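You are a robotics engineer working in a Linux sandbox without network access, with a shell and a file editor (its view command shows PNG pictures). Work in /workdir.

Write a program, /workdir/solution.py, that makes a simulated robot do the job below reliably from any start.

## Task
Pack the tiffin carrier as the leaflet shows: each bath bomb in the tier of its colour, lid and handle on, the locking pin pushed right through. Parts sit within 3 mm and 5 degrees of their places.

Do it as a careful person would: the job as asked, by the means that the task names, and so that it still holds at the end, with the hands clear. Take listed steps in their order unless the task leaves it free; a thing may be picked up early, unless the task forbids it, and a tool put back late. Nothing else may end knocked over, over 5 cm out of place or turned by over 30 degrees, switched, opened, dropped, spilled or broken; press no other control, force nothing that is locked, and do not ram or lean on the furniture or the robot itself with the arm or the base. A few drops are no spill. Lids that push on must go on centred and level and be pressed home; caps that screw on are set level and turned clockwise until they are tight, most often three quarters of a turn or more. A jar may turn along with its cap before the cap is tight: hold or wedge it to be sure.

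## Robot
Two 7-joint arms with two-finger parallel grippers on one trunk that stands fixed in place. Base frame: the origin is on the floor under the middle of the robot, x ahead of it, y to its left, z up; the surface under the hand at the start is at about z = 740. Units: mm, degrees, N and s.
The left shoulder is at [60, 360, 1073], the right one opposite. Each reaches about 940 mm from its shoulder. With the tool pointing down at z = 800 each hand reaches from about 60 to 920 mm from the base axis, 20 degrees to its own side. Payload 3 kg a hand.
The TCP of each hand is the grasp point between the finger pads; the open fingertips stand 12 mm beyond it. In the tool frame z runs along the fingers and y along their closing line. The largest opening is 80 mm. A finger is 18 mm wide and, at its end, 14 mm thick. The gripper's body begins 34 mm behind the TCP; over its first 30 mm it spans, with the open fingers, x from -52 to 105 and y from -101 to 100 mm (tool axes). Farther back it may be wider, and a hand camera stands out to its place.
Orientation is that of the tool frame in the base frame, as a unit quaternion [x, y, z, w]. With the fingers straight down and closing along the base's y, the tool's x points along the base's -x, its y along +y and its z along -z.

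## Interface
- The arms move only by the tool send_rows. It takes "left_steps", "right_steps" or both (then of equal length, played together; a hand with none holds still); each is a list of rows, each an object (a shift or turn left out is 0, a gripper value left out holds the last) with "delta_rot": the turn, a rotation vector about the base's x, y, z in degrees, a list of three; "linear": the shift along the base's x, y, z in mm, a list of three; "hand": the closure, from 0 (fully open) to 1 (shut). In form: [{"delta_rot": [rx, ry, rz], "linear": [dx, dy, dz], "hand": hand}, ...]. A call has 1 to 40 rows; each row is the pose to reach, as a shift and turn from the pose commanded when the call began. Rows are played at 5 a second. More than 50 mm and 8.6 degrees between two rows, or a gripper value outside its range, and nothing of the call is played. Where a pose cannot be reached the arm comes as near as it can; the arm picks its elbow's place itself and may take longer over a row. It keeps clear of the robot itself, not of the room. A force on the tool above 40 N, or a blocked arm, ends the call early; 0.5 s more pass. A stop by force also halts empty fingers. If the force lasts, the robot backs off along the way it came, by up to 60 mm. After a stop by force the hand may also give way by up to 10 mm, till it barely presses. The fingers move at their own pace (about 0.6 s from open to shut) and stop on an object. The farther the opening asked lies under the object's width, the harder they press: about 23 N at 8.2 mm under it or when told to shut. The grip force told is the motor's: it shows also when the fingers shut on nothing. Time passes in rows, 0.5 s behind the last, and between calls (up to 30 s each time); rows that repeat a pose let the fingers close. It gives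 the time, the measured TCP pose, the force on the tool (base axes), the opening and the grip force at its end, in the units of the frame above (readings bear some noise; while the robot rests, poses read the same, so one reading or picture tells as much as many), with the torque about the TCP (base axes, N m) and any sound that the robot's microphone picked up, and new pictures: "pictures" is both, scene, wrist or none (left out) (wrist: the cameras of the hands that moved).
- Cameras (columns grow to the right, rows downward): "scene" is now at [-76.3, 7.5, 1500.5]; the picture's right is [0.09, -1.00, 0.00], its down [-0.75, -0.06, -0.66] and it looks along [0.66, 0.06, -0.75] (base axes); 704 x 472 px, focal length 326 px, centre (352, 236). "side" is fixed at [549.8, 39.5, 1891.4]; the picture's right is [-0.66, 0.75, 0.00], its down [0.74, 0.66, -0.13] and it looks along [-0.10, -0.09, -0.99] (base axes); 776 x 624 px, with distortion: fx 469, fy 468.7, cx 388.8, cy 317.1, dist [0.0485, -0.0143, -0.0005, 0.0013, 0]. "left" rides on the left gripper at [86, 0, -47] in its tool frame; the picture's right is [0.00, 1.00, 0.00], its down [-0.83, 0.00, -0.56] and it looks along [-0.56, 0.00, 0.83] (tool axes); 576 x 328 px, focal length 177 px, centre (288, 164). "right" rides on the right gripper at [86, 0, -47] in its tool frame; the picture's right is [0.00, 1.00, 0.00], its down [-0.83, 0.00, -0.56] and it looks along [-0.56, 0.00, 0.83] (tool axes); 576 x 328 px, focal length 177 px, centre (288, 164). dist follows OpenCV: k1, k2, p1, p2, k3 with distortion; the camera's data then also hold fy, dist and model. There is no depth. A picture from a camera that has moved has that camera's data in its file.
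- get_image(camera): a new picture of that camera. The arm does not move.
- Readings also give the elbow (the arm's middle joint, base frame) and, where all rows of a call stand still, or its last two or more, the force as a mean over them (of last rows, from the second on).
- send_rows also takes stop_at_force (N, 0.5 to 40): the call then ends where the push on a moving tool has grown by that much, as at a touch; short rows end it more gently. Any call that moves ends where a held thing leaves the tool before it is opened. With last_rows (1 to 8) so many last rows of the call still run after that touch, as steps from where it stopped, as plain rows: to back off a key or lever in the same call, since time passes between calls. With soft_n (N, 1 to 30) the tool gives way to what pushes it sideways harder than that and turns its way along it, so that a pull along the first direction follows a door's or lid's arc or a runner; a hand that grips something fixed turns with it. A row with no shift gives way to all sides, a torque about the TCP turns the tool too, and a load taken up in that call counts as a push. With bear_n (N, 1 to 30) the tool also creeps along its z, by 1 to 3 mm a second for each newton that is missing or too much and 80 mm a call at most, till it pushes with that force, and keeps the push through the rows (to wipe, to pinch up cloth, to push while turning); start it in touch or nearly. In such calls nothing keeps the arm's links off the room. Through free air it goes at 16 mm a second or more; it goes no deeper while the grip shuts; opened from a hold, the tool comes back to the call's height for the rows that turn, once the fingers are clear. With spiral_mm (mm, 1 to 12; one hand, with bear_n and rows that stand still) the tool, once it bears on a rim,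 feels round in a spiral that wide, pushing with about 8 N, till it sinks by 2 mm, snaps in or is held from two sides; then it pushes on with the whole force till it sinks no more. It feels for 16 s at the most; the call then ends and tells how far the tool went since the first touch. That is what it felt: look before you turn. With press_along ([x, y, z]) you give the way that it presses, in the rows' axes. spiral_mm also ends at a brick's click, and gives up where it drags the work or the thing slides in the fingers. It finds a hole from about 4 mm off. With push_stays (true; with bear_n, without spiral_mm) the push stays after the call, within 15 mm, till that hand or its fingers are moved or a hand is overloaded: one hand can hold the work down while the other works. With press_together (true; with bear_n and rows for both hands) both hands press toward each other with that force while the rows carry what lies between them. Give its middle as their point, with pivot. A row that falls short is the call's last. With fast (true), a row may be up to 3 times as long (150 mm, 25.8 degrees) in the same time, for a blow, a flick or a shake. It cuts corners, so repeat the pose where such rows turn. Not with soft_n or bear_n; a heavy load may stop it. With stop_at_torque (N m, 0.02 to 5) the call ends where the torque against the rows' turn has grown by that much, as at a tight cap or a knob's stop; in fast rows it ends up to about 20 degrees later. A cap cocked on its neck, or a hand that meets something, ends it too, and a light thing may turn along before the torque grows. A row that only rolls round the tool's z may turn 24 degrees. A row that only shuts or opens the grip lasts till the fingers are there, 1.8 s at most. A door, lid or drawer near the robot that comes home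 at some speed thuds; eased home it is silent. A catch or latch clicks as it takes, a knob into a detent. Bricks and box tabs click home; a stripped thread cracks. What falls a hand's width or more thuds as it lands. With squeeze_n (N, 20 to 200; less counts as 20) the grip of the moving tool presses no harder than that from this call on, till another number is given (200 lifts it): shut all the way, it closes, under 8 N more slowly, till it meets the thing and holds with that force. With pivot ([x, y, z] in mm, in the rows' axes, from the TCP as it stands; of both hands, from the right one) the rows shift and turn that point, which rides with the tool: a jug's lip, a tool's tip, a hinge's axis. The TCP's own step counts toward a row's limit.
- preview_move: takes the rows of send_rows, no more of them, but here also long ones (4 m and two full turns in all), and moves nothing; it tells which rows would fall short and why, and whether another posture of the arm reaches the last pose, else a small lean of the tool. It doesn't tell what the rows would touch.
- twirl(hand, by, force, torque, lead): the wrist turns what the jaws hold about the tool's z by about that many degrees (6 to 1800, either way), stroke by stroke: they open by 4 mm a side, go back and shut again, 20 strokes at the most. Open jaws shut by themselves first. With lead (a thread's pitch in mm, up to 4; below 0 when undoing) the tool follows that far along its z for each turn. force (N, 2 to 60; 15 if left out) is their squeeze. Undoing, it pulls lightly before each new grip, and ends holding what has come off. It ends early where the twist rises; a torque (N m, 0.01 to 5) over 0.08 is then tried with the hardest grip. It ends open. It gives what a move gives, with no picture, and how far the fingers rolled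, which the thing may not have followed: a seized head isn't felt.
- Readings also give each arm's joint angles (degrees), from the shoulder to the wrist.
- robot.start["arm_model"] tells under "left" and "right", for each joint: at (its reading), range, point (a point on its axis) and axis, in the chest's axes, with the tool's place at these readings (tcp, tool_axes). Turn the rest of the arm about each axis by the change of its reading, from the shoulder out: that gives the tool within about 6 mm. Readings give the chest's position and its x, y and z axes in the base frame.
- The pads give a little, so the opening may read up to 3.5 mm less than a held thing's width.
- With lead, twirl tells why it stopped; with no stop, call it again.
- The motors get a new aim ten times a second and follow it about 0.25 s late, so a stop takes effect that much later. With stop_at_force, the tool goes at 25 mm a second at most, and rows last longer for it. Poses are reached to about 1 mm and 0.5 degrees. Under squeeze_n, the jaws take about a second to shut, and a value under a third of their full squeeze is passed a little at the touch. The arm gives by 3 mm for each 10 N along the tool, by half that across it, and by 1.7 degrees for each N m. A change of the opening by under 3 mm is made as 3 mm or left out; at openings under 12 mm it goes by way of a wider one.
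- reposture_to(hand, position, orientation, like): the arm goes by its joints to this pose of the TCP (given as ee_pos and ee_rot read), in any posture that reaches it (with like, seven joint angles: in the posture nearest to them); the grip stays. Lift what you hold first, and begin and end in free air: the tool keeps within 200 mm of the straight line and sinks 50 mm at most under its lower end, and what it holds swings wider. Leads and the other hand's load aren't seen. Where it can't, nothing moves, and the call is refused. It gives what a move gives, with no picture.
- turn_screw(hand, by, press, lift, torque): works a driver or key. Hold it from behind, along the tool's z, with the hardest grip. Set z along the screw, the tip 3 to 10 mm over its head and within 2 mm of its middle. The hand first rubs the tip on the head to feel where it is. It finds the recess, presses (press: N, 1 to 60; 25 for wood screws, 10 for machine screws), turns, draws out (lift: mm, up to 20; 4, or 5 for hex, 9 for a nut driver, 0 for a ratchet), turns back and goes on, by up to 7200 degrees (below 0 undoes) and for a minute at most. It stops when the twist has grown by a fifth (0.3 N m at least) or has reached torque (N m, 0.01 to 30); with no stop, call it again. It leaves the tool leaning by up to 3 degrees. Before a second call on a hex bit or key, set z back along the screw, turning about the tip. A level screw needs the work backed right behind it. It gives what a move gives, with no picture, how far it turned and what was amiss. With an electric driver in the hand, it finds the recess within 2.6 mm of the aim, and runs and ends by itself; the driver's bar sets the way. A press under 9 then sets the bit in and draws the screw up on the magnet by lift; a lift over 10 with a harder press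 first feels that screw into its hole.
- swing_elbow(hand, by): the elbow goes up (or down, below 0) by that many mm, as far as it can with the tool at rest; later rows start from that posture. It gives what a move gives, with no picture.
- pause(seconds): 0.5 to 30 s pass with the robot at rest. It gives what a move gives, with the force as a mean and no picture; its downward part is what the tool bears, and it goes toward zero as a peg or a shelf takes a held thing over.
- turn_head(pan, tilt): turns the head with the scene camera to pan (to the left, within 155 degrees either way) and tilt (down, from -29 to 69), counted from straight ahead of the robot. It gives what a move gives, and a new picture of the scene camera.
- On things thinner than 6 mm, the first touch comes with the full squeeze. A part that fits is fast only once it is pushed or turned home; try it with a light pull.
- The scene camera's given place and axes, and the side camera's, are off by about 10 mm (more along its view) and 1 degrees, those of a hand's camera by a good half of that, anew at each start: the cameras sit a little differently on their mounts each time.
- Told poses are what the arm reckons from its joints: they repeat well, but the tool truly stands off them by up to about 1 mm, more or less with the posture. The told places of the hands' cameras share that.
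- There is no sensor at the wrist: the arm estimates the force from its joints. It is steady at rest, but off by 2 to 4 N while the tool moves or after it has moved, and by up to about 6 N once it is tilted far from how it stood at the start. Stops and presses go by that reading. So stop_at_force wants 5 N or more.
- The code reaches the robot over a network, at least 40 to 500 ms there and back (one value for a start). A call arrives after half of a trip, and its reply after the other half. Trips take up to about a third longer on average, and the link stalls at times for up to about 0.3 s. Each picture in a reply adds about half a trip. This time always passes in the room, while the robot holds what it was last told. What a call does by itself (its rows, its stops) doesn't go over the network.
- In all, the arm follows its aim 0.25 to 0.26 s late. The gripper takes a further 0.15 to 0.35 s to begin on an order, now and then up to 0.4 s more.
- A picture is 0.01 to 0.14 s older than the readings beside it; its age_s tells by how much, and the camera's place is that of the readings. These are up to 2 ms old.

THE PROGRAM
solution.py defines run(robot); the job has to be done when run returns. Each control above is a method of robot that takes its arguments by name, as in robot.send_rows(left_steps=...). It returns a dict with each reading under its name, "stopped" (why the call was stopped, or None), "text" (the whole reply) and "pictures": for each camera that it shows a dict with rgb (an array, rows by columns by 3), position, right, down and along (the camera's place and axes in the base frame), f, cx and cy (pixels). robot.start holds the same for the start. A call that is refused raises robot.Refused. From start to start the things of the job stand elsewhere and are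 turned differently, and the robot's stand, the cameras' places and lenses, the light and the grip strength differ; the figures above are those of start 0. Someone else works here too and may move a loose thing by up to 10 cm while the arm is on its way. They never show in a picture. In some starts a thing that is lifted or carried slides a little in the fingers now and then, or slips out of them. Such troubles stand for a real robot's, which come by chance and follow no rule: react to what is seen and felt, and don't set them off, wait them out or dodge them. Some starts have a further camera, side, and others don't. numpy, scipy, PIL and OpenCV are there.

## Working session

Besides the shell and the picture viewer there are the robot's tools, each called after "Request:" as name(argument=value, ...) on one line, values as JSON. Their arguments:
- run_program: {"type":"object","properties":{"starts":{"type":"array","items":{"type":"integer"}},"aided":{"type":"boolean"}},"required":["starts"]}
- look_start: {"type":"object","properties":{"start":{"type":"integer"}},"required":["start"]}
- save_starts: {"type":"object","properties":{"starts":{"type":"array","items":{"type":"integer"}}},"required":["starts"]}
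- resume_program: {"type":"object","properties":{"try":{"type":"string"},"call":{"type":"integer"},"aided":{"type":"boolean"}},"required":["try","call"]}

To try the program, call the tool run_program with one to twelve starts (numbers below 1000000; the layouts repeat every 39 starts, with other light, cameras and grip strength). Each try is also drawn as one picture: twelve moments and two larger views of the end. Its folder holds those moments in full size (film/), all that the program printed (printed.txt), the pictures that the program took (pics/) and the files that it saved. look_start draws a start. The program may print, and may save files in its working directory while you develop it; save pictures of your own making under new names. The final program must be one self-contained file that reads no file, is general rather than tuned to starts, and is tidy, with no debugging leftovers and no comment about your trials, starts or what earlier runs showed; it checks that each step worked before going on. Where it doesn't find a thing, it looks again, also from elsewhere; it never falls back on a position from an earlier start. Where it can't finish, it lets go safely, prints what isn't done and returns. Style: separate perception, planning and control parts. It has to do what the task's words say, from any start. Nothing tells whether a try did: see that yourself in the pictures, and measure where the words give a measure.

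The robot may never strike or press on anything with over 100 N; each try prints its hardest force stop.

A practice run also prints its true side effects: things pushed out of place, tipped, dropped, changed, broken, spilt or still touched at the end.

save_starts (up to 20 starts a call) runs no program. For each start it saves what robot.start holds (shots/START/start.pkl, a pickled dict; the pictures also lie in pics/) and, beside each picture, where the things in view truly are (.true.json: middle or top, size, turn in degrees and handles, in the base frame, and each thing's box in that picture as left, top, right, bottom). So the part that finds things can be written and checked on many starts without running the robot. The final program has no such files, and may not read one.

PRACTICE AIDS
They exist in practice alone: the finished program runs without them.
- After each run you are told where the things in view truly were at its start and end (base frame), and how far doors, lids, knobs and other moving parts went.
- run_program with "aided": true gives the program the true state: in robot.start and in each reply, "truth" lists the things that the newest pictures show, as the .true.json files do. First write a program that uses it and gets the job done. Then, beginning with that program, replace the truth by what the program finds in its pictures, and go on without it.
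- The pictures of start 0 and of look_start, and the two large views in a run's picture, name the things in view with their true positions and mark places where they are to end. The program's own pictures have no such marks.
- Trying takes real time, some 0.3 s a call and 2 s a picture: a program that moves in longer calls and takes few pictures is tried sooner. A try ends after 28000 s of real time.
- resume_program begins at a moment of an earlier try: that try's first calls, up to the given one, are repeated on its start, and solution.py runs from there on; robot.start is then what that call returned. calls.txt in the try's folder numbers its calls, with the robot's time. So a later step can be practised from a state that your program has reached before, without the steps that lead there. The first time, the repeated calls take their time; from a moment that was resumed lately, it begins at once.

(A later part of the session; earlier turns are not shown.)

```bash
cd /workdir; cat src/c_perception.py src/c_scene.py
```

```text
# ======================================================================================
# Perception
# ======================================================================================

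# Each material's hues, as (log red/green, log green/blue) less the table's own.
PALETTE = {
    "table": [(0.0, 0.0)],
    "green": [(-0.91, 0.13), (-0.68, 0.0)],
    "blue": [(-0.72, -0.66), (-0.55, -0.53)],
    "pink": [(0.5, -0.55), (0.25, -0.46)],
    "brass": [(-0.1, 0.46), (0.15, 0.5), (-0.05, 0.8)],
    "red": [(0.75, -0.45), (1.0, -0.4)],
    "grip": [(0.2, -0.12), (0.35, -0.1)],
    "white": [(-0.26, -0.23)],
    "wood": [(-0.03, 0.17)],
}
LOOKS_LIKE = {"yellow": "brass", "steel": "white", "paper": "white"}
CONFUSED_WITH = {"pink": ("red",), "brass": ("wood",)}


def sample(image, pixels, border=0.0):
    """The image's values at pixel positions of any shape, interpolated."""
    flat = pixels.reshape(-1, 2).astype(np.float32)
    width = 1024
    grid = np.zeros(((len(flat) // width + 1) * width, 2), np.float32)
    grid[:len(flat)] = flat
    values = cv2.remap(image, grid.reshape(-1, width, 2), None, cv2.INTER_LINEAR, borderValue=(border,) * 3)
    return values.reshape((-1,) + image.shape[2:])[:len(flat)].reshape(pixels.shape[:-1] + image.shape[2:])


class Eye:
    """What is known of one hand's camera: how it really sits on its mount, and how it shows the table's colour."""

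    def __init__(self):
        self.correction = np.eye(4)
        self.table_hues = []


class View:
    """One picture of a hand's camera, with the state of both hands at that moment."""

    def __init__(self, picture, eye, hand, tools, openings):
        axes = np.column_stack([picture["right"], picture["down"], picture["along"]])
        self.told = pose(picture["position"], Rotation.from_matrix(axes).as_matrix())
        self.focal, self.middle = picture["f"], np.array([picture["cx"], picture["cy"]]) - 0.5
        self.rgb = np.asarray(picture["rgb"], np.float32)
        self.eye, self.hand, self.tools, self.openings = eye, hand, tools, openings
        self.maps = {}
        logs = np.log(cv2.GaussianBlur(self.rgb, (0, 0), 0.7) + 4)
        self.hue = logs[..., :2] - logs[..., 1:]
        if len(eye.table_hues) < 6:
            brown = self.hue[(np.abs(self.hue - (0.36, 0.32)) < 0.22).all(-1)]
            if len(brown) > 0.15 * self.hue[..., 0].size:
                eye.table_hues.append(np.median(brown, 0))

    @property
    def camera(self):
        return self.told @ self.eye.correction

    def place(self, thing):
        return thing.placed(self.tools)

    def project(self, points):
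        return self.pixels(carry(inv(self.camera), points))

    def pixels(self, local):
        pixels = local[..., :2] / np.maximum(local[..., 2:], 1.0) * self.focal + self.middle
        return np.where(local[..., 2:] > 10, pixels, -1e3)

    def rays(self, pixels):
        flat = np.column_stack([(pixels - self.middle) / self.focal, np.ones(len(pixels))])
        return unit(flat @ self.camera[:3, :3].T)

    @cached_property
    def open_sight(self):
        """1 where the picture isn't covered by the camera's own hand."""
        mask = np.ones(self.rgb.shape[:2], np.float32)
        for solid in fingers(round(self.openings[self.hand])):
            outline = cv2.convexHull(self.project(carry(self.tools[self.hand], solid.corners)).astype(np.int32))
            cv2.fillConvexPoly(mask, outline, 0.0)
        mask[-16:] = 0
        return cv2.erode(mask, np.ones((5, 5)), borderValue=0)

    @cached_property
    def palette_gaps(self):
        hue = self.hue - np.median(self.eye.table_hues or [(0.3, 0.32)], 0).astype(np.float32)
        red, blue = cv2.split(hue)
        return {name: np.minimum.reduce([cv2.magnitude(red - a, blue - b) for a, b in hues])
                for name, hues in PALETTE.items()}

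    def material(self, name):
        """How much each pixel looks like the material, from 0 to 1."""
        name = LOOKS_LIKE.get(name, name)
        if name not in self.maps:
            ignored = {name, *CONFUSED_WITH.get(name, ())}
            rival = np.minimum.reduce([gap for other, gap in self.palette_gaps.items() if other not in ignored])
            self.maps[name] = np.clip(0.5 + (rival - self.palette_gaps[name]) / 0.2, 0, 1) * self.open_sight
        return self.maps[name]

    def trace(self, pixels, things):
        """The range and the material of what the models put at each pixel."""
        rays, eye = self.rays(pixels), self.camera[:3, 3]
        ranges, materials = np.full(len(rays), np.inf), np.full(len(rays), "", "U8")
        bodies = [(thing.solids, self.place(thing)) for thing in things]
        bodies += [(hand_solids(self.openings[hand]), tool) for hand, tool in self.tools.items() if hand != self.hand]
        for solids, frame in bodies:
            local_eye, local_rays = carry(inv(frame), eye), rays @ frame[:3, :3]
            for solid in solids:
                hits = solid.first_hit(local_eye, local_rays)
                materials[hits < ranges] = LOOKS_LIKE.get(solid.material, solid.material)
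                ranges = np.minimum(ranges, hits)
        return ranges, materials


class Contour:
    """The stretches of a thing's outline that one view should show against some other material."""

    def __init__(self, view, thing, things):
        self.view, self.thing = view, thing
        frame, camera = view.place(thing), view.camera
        pieces = [solid.outline(carry(inv(frame), camera[:3, 3]), view.focal) for solid in thing.solids]
        local, tangents, outward = (np.vstack(part) for part in zip(*pieces))
        materials = np.repeat([LOOKS_LIKE.get(s.material, s.material) for s in thing.solids], [len(p[0]) for p in pieces])
        points = carry(frame, local)
        pixels = view.project(points)
        along = unit(view.project(carry(frame, local + 0.1 * tangents)) - pixels)
        normals = along[:, ::-1] * (1, -1)
        normals *= np.sign(((view.project(carry(frame, local + 0.1 * outward)) - pixels) * normals).sum(1))[:, None]
        keep = np.flatnonzero(sample(view.open_sight, pixels) > 0.99) if len(pixels) else []
        if len(keep):
            own_range = norm(points[keep] - camera[:3, 3], axis=1)
            probes = np.vstack([pixels[keep] + reach * normals[keep] for reach in (-0.4, 1.0, 2.5)])
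            ranges, seen = (v.reshape(3, -1) for v in view.trace(probes, things))
            in_front = ranges < own_range - 4
            visible = (seen[0] == materials[keep]) & ~(in_front[0] & in_front[1])
            keep = keep[visible & (seen[1:] != materials[keep]).all(0) & ~in_front[1:].any(0)]
        self.local, self.normals, self.materials = local[keep], normals[keep], materials[keep]

    def __len__(self):
        return len(self.local)

    def contrast(self, pixels, reach):
        """How much more the inner side of each outline point looks like its material than the outer side."""
        result = np.zeros(pixels.shape[:-1], np.float32)
        for name in np.unique(self.materials):
            mine, image = self.materials == name, self.view.material(name)
            at, step = pixels[..., mine, :], self.normals[mine] * reach
            result[..., mine] = sample(image, at - step) - sample(image, at + step)
        return result

    def measure(self, reach):
        """Looks across the outline for the picture's edge. Gives its offset in pixels, and a weight."""
        pixels = self.view.project(carry(self.view.place(self.thing), self.local))
        steps = np.arange(-reach - 1.5, reach + 1.6, 0.5)
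        line = pixels[:, None] + steps[:, None] * self.normals[:, None]
        sideways = self.normals[:, None, ::-1] * (1, -1)
        colours = sum(sample(self.view.rgb, line + k * sideways) for k in (-1, 0, 1)) / 3
        slopes = (colours[:, 4:] + colours[:, 3:-1] - colours[:, 1:-3] - colours[:, :-4]) / 2
        slopes /= colours.mean(1, keepdims=True) + 12
        shade = slopes.mean(-1)
        strength = np.sqrt(((slopes - shade[..., None]) ** 2).sum(-1) + (0.5 * shade) ** 2)
        likeness = self.contrast(line[:, 2:-2].transpose(1, 0, 2), 1.5).T
        left, peak, right = strength[:, :-2], strength[:, 1:-1], strength[:, 2:]
        weights = (peak >= left) * (peak > right) * np.clip(peak / 0.08, 0, 1) * np.clip(likeness[:, 1:-1] * 2, 0, 1)
        best = (weights * np.sqrt(peak) / (1 + (steps[3:-3] / reach) ** 2)).argmax(1)
        left, peak, right, weights = (v[np.arange(len(best)), best] for v in (left, peak, right, weights))
        fine = np.clip(0.25 * (right - left) / np.maximum(2 * peak - left - right, 1e-6), -0.25, 0.25)
        return steps[3:-3][best] + fine, weights

    def gradients(self):
        """The outline points in the base frame, and the pixels that each moves outward per mm along the base's axes."""
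        camera = self.view.camera
        points = carry(self.view.place(self.thing), self.local)
        local = carry(inv(camera), points)
        depth_part = -(self.normals * local[:, :2]).sum(1) / local[:, 2]
        return points, (np.column_stack([self.normals, depth_part]) * self.view.focal / local[:, 2:]) @ camera[:3, :3].T


def levers(points, gradients, frame, origin):
    """Pixels per mm and per degree of a motion about the origin, in the axes of the frame."""
    turning = np.radians(np.cross(points - origin, gradients))
    return np.hstack([gradients @ frame[:3, :3], turning @ frame[:3, :3]])


# How far a fit may move a thing, in mm and degrees along and about its parent's axes.
STANDING = np.array([4, 4, 0.05, 0.02, 0.02, 4])
LOOSE = np.array([3, 3, 3, 3, 3, 3])
GRIPPED = np.array([1.2, 1.5, 2.5, 2, 3, 1.5])
# The share of a thing's outline that has to lie on edges of the picture: anywhere, and where it is expected.
SEEN, FAINT = 0.45, 0.33
LEAST_OUTLINE = 20  # with fewer points of its outline in view, a thing counts as out of sight


class Scene:
    """All things of the job, and the means to find them and to measure their poses in pictures."""

    def __init__(self):
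        self.frame, self.lid, self.handle, self.pin = make_frame(), make_lid(), make_handle(), make_pin()
        self.rest, self.leaflet = make_rest(), make_leaflet()
        self.tiers, self.bombs = [make_tier(c) for c in COLOURS], [make_bomb(c) for c in COLOURS]
        self.parts = [*self.tiers, *self.bombs, self.lid, self.frame, self.handle, self.pin]
        self.things = [*self.parts, self.rest, self.leaflet]

    def known(self):
        return [thing for thing in self.things if thing.known]

    def members(self, thing):
        """The thing and all that it carries."""
        return [member for member in self.known() if thing in member.lineage]

    def held(self):
        return next((part for part in self.parts if part.parent in HANDS), None)

    def slack(self, thing, views):
        """Height and lean are left to a fit only where they are open, and on the table only with several pictures."""
        if thing.parent in HANDS:
            return GRIPPED
        return LOOSE if thing.parent is self.frame or (thing.perches and len(views) > 2) else STANDING

    def fit(self, views, things, reaches=(4, 2.5, 1.5), calibrate=False):
        """Moves the things till their outlines lie on the pictures' edges; with calibrate the cameras' mounts, too.

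        Every picture but the last is allowed a small error of its arm's pose."""
        eyes = list({view.eye for view in views}) if calibrate else []
        slots = {item: 6 * k + np.arange(6) for k, item in enumerate([*things, *eyes, *views])}
        spreads = [self.slack(thing, views) for thing in things] + [np.repeat((6.0, 0.7), 3)] * len(eyes)
        for view in views:
            doubt = 1 if calibrate else 0.001 if view is views[-1] else 1 if view.hand == views[-1].hand else 3
            spreads.append(np.repeat((0.35, 0.05), 3) * doubt)
        stiffness, total = np.concatenate(spreads) ** -2.0, np.zeros(6 * len(slots))
        for thing in things:
            if thing.parent in HANDS:
                total[slots[thing]] = difference(thing.pose @ inv(thing.gripped), np.eye(4))
        members = [member for member in self.known() if any(thing in member.lineage for thing in things)]
        for reach in reaches:
            contours = [Contour(view, member, self.known()) for view in views for member in members]
            terms = [self.linearised(contour, reach, slots) for contour in contours if len(contour) >= 5]
            step = np.zeros_like(total)
            for tolerance in (reach, reach / 2, reach / 3, reach / 4):
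                matrix, pull = np.diag(stiffness), -stiffness * total
                for columns, slopes, offsets, weights in terms:
                    weights = weights / (1 + ((offsets - slopes @ step[columns]) / tolerance) ** 2) / 0.8 ** 2
                    # An outline that is half a pixel too wide or too narrow all round says little about the range.
                    weighted = (slopes - weights @ slopes / (weights.sum() + 0.5 ** -2)) * weights[:, None]
                    matrix[np.ix_(columns, columns)] += weighted.T @ slopes
                    pull[columns] += weighted.T @ offsets
                step = np.linalg.solve(matrix, pull)
            for thing in things:
                pivot = np.eye(4) if thing.parent in HANDS else thing.pose
                thing.pose = moved(pivot, step[slots[thing]]) @ inv(pivot) @ thing.pose
                if self.slack(thing, views) is STANDING and not thing.perches:
                    height = TABLE if thing.parent is None else TIER_FLOOR
                    thing.pose = shift(*thing.pose[:2, 3], height) @ spin(Z, bearing(thing.pose[:, 0]))
            for eye in eyes:
                eye.correction = moved(eye.correction, step[slots[eye]])
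            total += step
            for view in views:
                total[slots[view]] = 0

    @staticmethod
    def linearised(contour, reach, slots):
        """A contour's offsets from the picture's edges, and how they change with the unknowns that bear on them."""
        view = contour.view
        points, gradients = contour.gradients()
        blocks = {}
        for thing in filter(slots.__contains__, contour.thing.lineage):
            parent = thing.parent_pose(view.tools)
            blocks[thing] = levers(points, gradients, parent, (parent if thing.parent in HANDS else view.place(thing))[:3, 3])
        if view.eye in slots:
            blocks[view.eye] = -levers(points, gradients, view.told, view.camera[:3, 3])
        if contour.thing.holder != view.hand:
            blocks[view] = -levers(points, gradients, np.eye(4), view.camera[:3, 3])
        return np.concatenate([slots[item] for item in blocks]), np.hstack(list(blocks.values())), *contour.measure(reach)

    def support(self, views, thing, tolerance=1.5):
        """The share of the visible outline of a thing and its load that lies on edges, and that outline's length."""
        hits = length = 0
        for view, member in itertools.product(views, self.members(thing)):
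            contour = Contour(view, member, self.known())
            if len(contour):
                offsets, weights = contour.measure(max(2, tolerance))
                hits, length = hits + ((np.abs(offsets) < tolerance) & (weights > 0.25)).sum(), length + len(contour)
        return hits / (length + 5), length

    def likeness(self, thing):
        """The thing with its load as one body, whose topmost member comes first."""
        members = self.members(thing)
        if len(members) <= 1:
            return thing
        tools = dict.fromkeys(HANDS, np.eye(4))
        frames = {member: inv(thing.placed(tools)) @ member.placed(tools) for member in members}
        members.sort(key=lambda member: -carry(frames[member], member.solids[0].centre)[2])
        solids = [solid.at(frames[member]) for member in members if member not in self.bombs for solid in member.solids]
        return Thing(thing.name, solids, twins=thing.twins)

    def adopt(self, views, thing, matches):
        """Fits the thing from the likeliest of some (score, pose). Leaves it at the best, and gives its support."""
        matches, best = sorted(matches, key=lambda match: -match[0])[:3], (0.0, 0.0, None)
        for score, thing.pose in matches:
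            if score > 0.6 * matches[0][0]:
                self.fit(views, [thing], (6, 4, 2.5))
                if thing in self.tiers and thing.parent is None:
                    thing.pose = thing.pose @ spin(Z, lug_bearing(views, thing))
                    self.fit(views, [thing], (2,))
                share, length = self.support(views, thing, 2)
                share *= length >= LEAST_OUTLINE
                best = max(best, (share * score, share, thing.pose), key=lambda match: match[0])
        thing.pose = best[2]
        return best[1]

    def find(self, views, thing, around=None, radius=150, least=SEEN):
        """Seeks a thing on the table, everywhere or near a point. Where it isn't found, the old belief stays."""
        before, body = (thing.parent, thing.pose), self.likeness(thing)
        thing.parent = None
        matches = [climb(views, body, start, scatter_on_table) for start in sightings(views, body, around, radius)]
        if self.adopt(views, thing, matches) >= least:
            return True
        thing.parent, thing.pose = before
        return False

    def track(self, views, thing, drag=0):
        """Measures a thing that should be close to where it is believed, and gives its support and its outline's length.

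        It may also have been dragged a part of the given way, or have slid down in the fingers; a tier on the table may
        have its lugs elsewhere. A fit from such a start has to be clearly the better one."""
        before, best = (thing.pose, thing.gripped), (-1,)
        if thing.parent in HANDS:
            drag = views[-1].tools[thing.parent][2, :3] * -14
        trials = [(np.eye(4), (2.5, 1.5), 1.1), (np.eye(4), (6, 4, 2.5, 1.5), 1)]
        if norm(drag) > 5:
            trials += [(pose(drag * part), (4, 2.5, 1.5), 1) for part in (0.25, 0.5, 0.75, 1)]
        if thing in self.tiers and thing.parent is None:
            trials.append((thing.pose @ spin(Z, lug_bearing(views, thing)) @ inv(thing.pose), (4, 2.5, 1.5), 1))
        for motion, reaches, favour in trials:
            thing.pose, thing.gripped = (motion @ start for start in before)
            self.fit(views, [thing], reaches)
            share, length = self.support(views, thing)
            best = max(best, (favour * share * (length + 5), share, length, thing.pose, thing.gripped), key=lambda t: t[0])
            if share > 0.85 and length > 60:
                break
        _, share, length, *fitted = best
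        thing.pose, thing.gripped = fitted if share >= FAINT and length >= LEAST_OUTLINE else before
        return share, length

    def empty_tiers(self, view):
        """Yields the tiers on the table that are believed empty and that the picture shows from close above."""
        for tier in self.tiers:
            if self.members(tier) == [tier] and tier.parent is None:
                sight = view.camera[:3, 3] - tier.pose[:3, 3]
                if norm(sight) < 330 and angle_between(sight, Z) < 45 and self.track([view], tier)[0] >= SEEN:
                    yield tier

    def find_in_tier(self, view, bomb, tier):
        """Seeks a bath bomb in a tier. Its top shows as an embossed disc; in its own tier as a brighter one."""
        cell, others = 0.5, [thing for thing in self.known() if thing is not bomb]
        grid = np.mgrid[-50:50:cell, -50:50:cell].transpose(1, 2, 0)
        points = carry(view.place(tier), np.dstack([grid, np.full(grid.shape[:2], TIER_FLOOR + BOMB_TOP - 1)]))
        pixels, ranges = view.project(points), norm(points - view.camera[:3, 3], axis=-1)[::4, ::4]
        clear = view.trace(pixels[::4, ::4].reshape(-1, 2), others)[0].reshape(ranges.shape) > ranges
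        clear = cv2.erode(np.kron(clear, np.ones((4, 4))) * sample(view.open_sight, pixels), np.ones((9, 9)))
        brightness = np.log(sample(view.rgb, pixels).max(-1) + 10)
        relief = np.abs(brightness - cv2.GaussianBlur(brightness, (0, 0), 3))

        def mean(values, inner, outer):
            radii = norm(np.mgrid[-60:61, -60:61], axis=0) * cell
            ring = ((radii >= inner) & (radii < outer)).astype(float)
            return cv2.filter2D(values * clear, -1, ring) / (cv2.filter2D(clear, -1, ring) + 1e-6)

        colour = bomb.solids[0].material
        signal = brightness if colour == tier.solids[0].material else sample(view.material(colour), pixels)
        score = (mean(signal, 21, 23.5) - mean(signal, 23.5, 26)) * (norm(grid, axis=-1) < 18)
        best = np.unravel_index(score.argmax(), score.shape)
        found = score[best] > 0.3 and mean(relief, 0, 18)[best] > 0.035
        if found:
            bomb.parent, bomb.pose = tier, shift(*grid[best], TIER_FLOOR) @ spin(Z, bearing(grid[best]))
        return found

    def level_pin(self, view):
        """Turns the held pin about the fingers' closing line till its tip lies where its shaft ends in the picture."""
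        pin, tool = self.pin, view.tools[self.pin.parent]
        poses = [spin(Y, pitch) @ pin.pose for pitch in np.arange(-15, 15, 0.15)]
        tips = view.project(np.array([carry(tool @ held, (SHAFT, 0, TIP_RADIUS)) for held in poses]))
        outward = np.argsort(norm(tips - view.project(view.place(pin)[:3, 3]), axis=1))
        outward = outward[sample(view.open_sight, tips[outward]) > 0.99]
        if len(outward) < 10:
            return False
        logs = np.log(sample(view.rgb, tips[outward]) + 10)
        edges = np.r_[0, 0, norm(logs[4:] - logs[:-4], axis=1), 0, 0]
        steel_end = np.cumsum(sample(view.material("steel"), tips[outward]) - 0.5).argmax()
        peaks = [k for k in range(max(steel_end - 5, 1), min(steel_end + 30, len(edges) - 1))
                 if edges[k] > max(0.15, edges[k - 1]) and edges[k] >= edges[k + 1]]
        if peaks:
            pin.pose = pin.gripped = poses[outward[peaks[0]]]
        return bool(peaks)

    def find_in_hand(self, views, part):
        """Seeks a part that may have slid or turned between the fingers."""
        before, body = part.pose, self.likeness(part)
        body.parent = part.parent
        score, part.gripped = climb(views, body, before, scatter_in_grip)
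        found = self.adopt(views, part, [(score, part.gripped)]) >= SEEN
        part.pose = part.gripped = part.pose if found else before
        return found


@lru_cache(32)
def probes(thing):
    """For each material of a thing, points just inside and well outside its edges, with weights of either sign."""
    groups, rng = {}, np.random.default_rng(0)
    for solid in thing.solids:
        start, end, first, second = solid.edges
        pick = rng.choice(len(start), 200, p=norm(end - start, axis=1) / norm(end - start, axis=1).sum())
        middle, outward = (start + end)[pick] / 2, unit(first + second)[pick]
        depth = np.clip(0.25 * solid.radius, 5, 25)
        inner = middle - outward * min(0.4 * thickness(solid), depth)
        outer = middle + outward * depth
        free = np.min([part.distance(outer) for part in thing.solids if part.material == solid.material], 0) > depth / 2
        count = int(np.clip(solid.radius * 1.2, 8, 70))
        groups.setdefault(solid.material, []).append(np.stack([inner[free][:count], outer[free][:count]], 1))
    pairs = {material: np.vstack(group) for material, group in groups.items()}
    shares = unit([len(pair) ** 0.25 for pair in pairs.values()]) ** 2
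    return [(material, pair.reshape(-1, 3), np.tile((1, -1), len(pair)) * share / len(pair))
            for (material, pair), share in zip(pairs.items(), shares)]


def thickness(solid):
    return np.ptp(solid.corners @ solid.planes[:, :3].T, axis=0).min()


def resemblance(views, thing, poses):
    """For each pose, how much more the thing's inside than its surroundings look like its materials."""
    total = np.zeros(len(poses))
    for view in views:
        frames = (inv(view.camera) @ thing.parent_pose(view.tools) @ poses).astype(np.float32)
        for material, points, weights in probes(thing):
            local = points.astype(np.float32) @ frames[:, :3, :3].transpose(0, 2, 1) + frames[:, None, :3, 3]
            total += sample(view.material(material), view.pixels(local)) @ weights
    return total


def sightings(views, thing, around, radius):
    """Yields a pose for each spot of the table over which the pictures show the thing's main material."""
    mark, cell = thing.solids[0], 5.0
    grid = np.mgrid[150:1150:cell, -650:750:cell].transpose(1, 2, 0)
    for stance in (*thing.stances, *thing.perches):
        centre = carry(stance, mark.centre)
        points = np.dstack([grid, np.full(grid.shape[:2], TABLE + centre[2])])
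        pixels = [view.project(points) for view in views]
        votes = sum(sample(view.material(mark.material), at) for view, at in zip(views, pixels))
        votes /= sum(sample(view.open_sight, at) for view, at in zip(views, pixels)) + 0.5
        size = 0.5 * mark.radius / cell
        votes = cv2.GaussianBlur(votes, (0, 0), size) - cv2.GaussianBlur(votes, (0, 0), 2 * size)
        if around is not None:
            votes[norm(grid - around[:2], axis=-1) > radius] = 0
        peaks = (votes == cv2.dilate(votes, np.ones((7, 7)))) & (votes > max(0.3 * votes.max(), 0.01))
        for spot in grid[peaks][np.argsort(-votes[peaks])[:4]]:
            yield shift(*(spot - centre[:2]), TABLE) @ stance


def scatter_on_table(thing, poses, scale, rng):
    """The poses, shifted and turned at random about the thing's main solid."""
    mark, count = thing.solids[0], len(poses)
    yaws = np.where(rng.random(count) < scale, rng.uniform(0, 360, count), rng.normal(0, 10 * scale, count))
    centres = poses[:, :3] @ (*mark.centre, 1)
    centres[:, :2] += rng.normal(0, scale * (4 + 0.15 * mark.radius), (count, 2))
    poses[:, :3, :3] = Rotation.from_rotvec(np.outer(yaws, Z), degrees=True).as_matrix() @ poses[:, :3, :3]
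    poses[:, :3, 3] = centres - poses[:, :3, :3] @ mark.centre
    return poses


def scatter_in_grip(thing, poses, scale, rng):
    """The poses, slid and turned at random in the plane of the finger pads."""
    steps = rng.normal(0, scale, (len(poses), 6)) * (5, 0.5, 5, 2, 12, 2)
    poses[:, :3] = Rotation.from_rotvec(steps[:, 3:], degrees=True).as_matrix() @ poses[:, :3]
    poses[:, :3, 3] += steps[:, :3]
    return poses


def climb(views, thing, start, scatter):
    """A random search from a pose toward more resemblance. Gives the best score and its pose."""
    rng, poses = np.random.default_rng(0), start[None]
    for scale in (1, 0.7, 0.5, 0.3, 0.15):
        parents = poses[rng.integers(len(poses), size=100 if thing.twins is ROUND else 240)]
        trials = np.vstack([poses, scatter(thing, parents, scale, rng)])
        scores = resemblance(views, thing, trials)
        poses = trials[np.argsort(-scores)[:8]]
    return scores.max(), poses[0]


def lug_bearing(views, tier):
    """How far the tier's lugs stand turned from where they are believed. They show as pairs of specks around it."""
    angles, body, total = np.radians(np.arange(0, 360, 2)), Solid("", disc(0, TIER_RIM + 1, 45.5)), np.zeros(180)
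    rings = np.array([np.column_stack([radius * np.cos(angles), radius * np.sin(angles), np.full(180, height)])
                      for radius in (48, 50, 52) for height in (28, 32)])
    for view in views:
        frame = view.place(tier)
        eye, pixels = carry(inv(frame), view.camera[:3, 3]), view.project(carry(frame, rings))
        clear = np.isinf(body.first_hit(eye, unit(rings.reshape(-1, 3) - eye))).reshape(-1, 180)
        clear &= sample(view.open_sight, pixels) > 0.99
        logs = np.log(sample(view.rgb, pixels) + 8)
        specks = np.minimum(norm(logs - median_filter(logs, (1, 21, 1), mode="wrap"), axis=-1), 0.5) * clear
        total += (specks - clear * specks.sum() / max(clear.sum(), 1)).mean(0) * min(1, 200 / norm(eye)) ** 2
    total = total[:90] + total[90:]
    return wrap(2.0 * (sum(np.roll(total, step) for step in (-6, -5, 5, 6)) - total).argmax(), 180)
```

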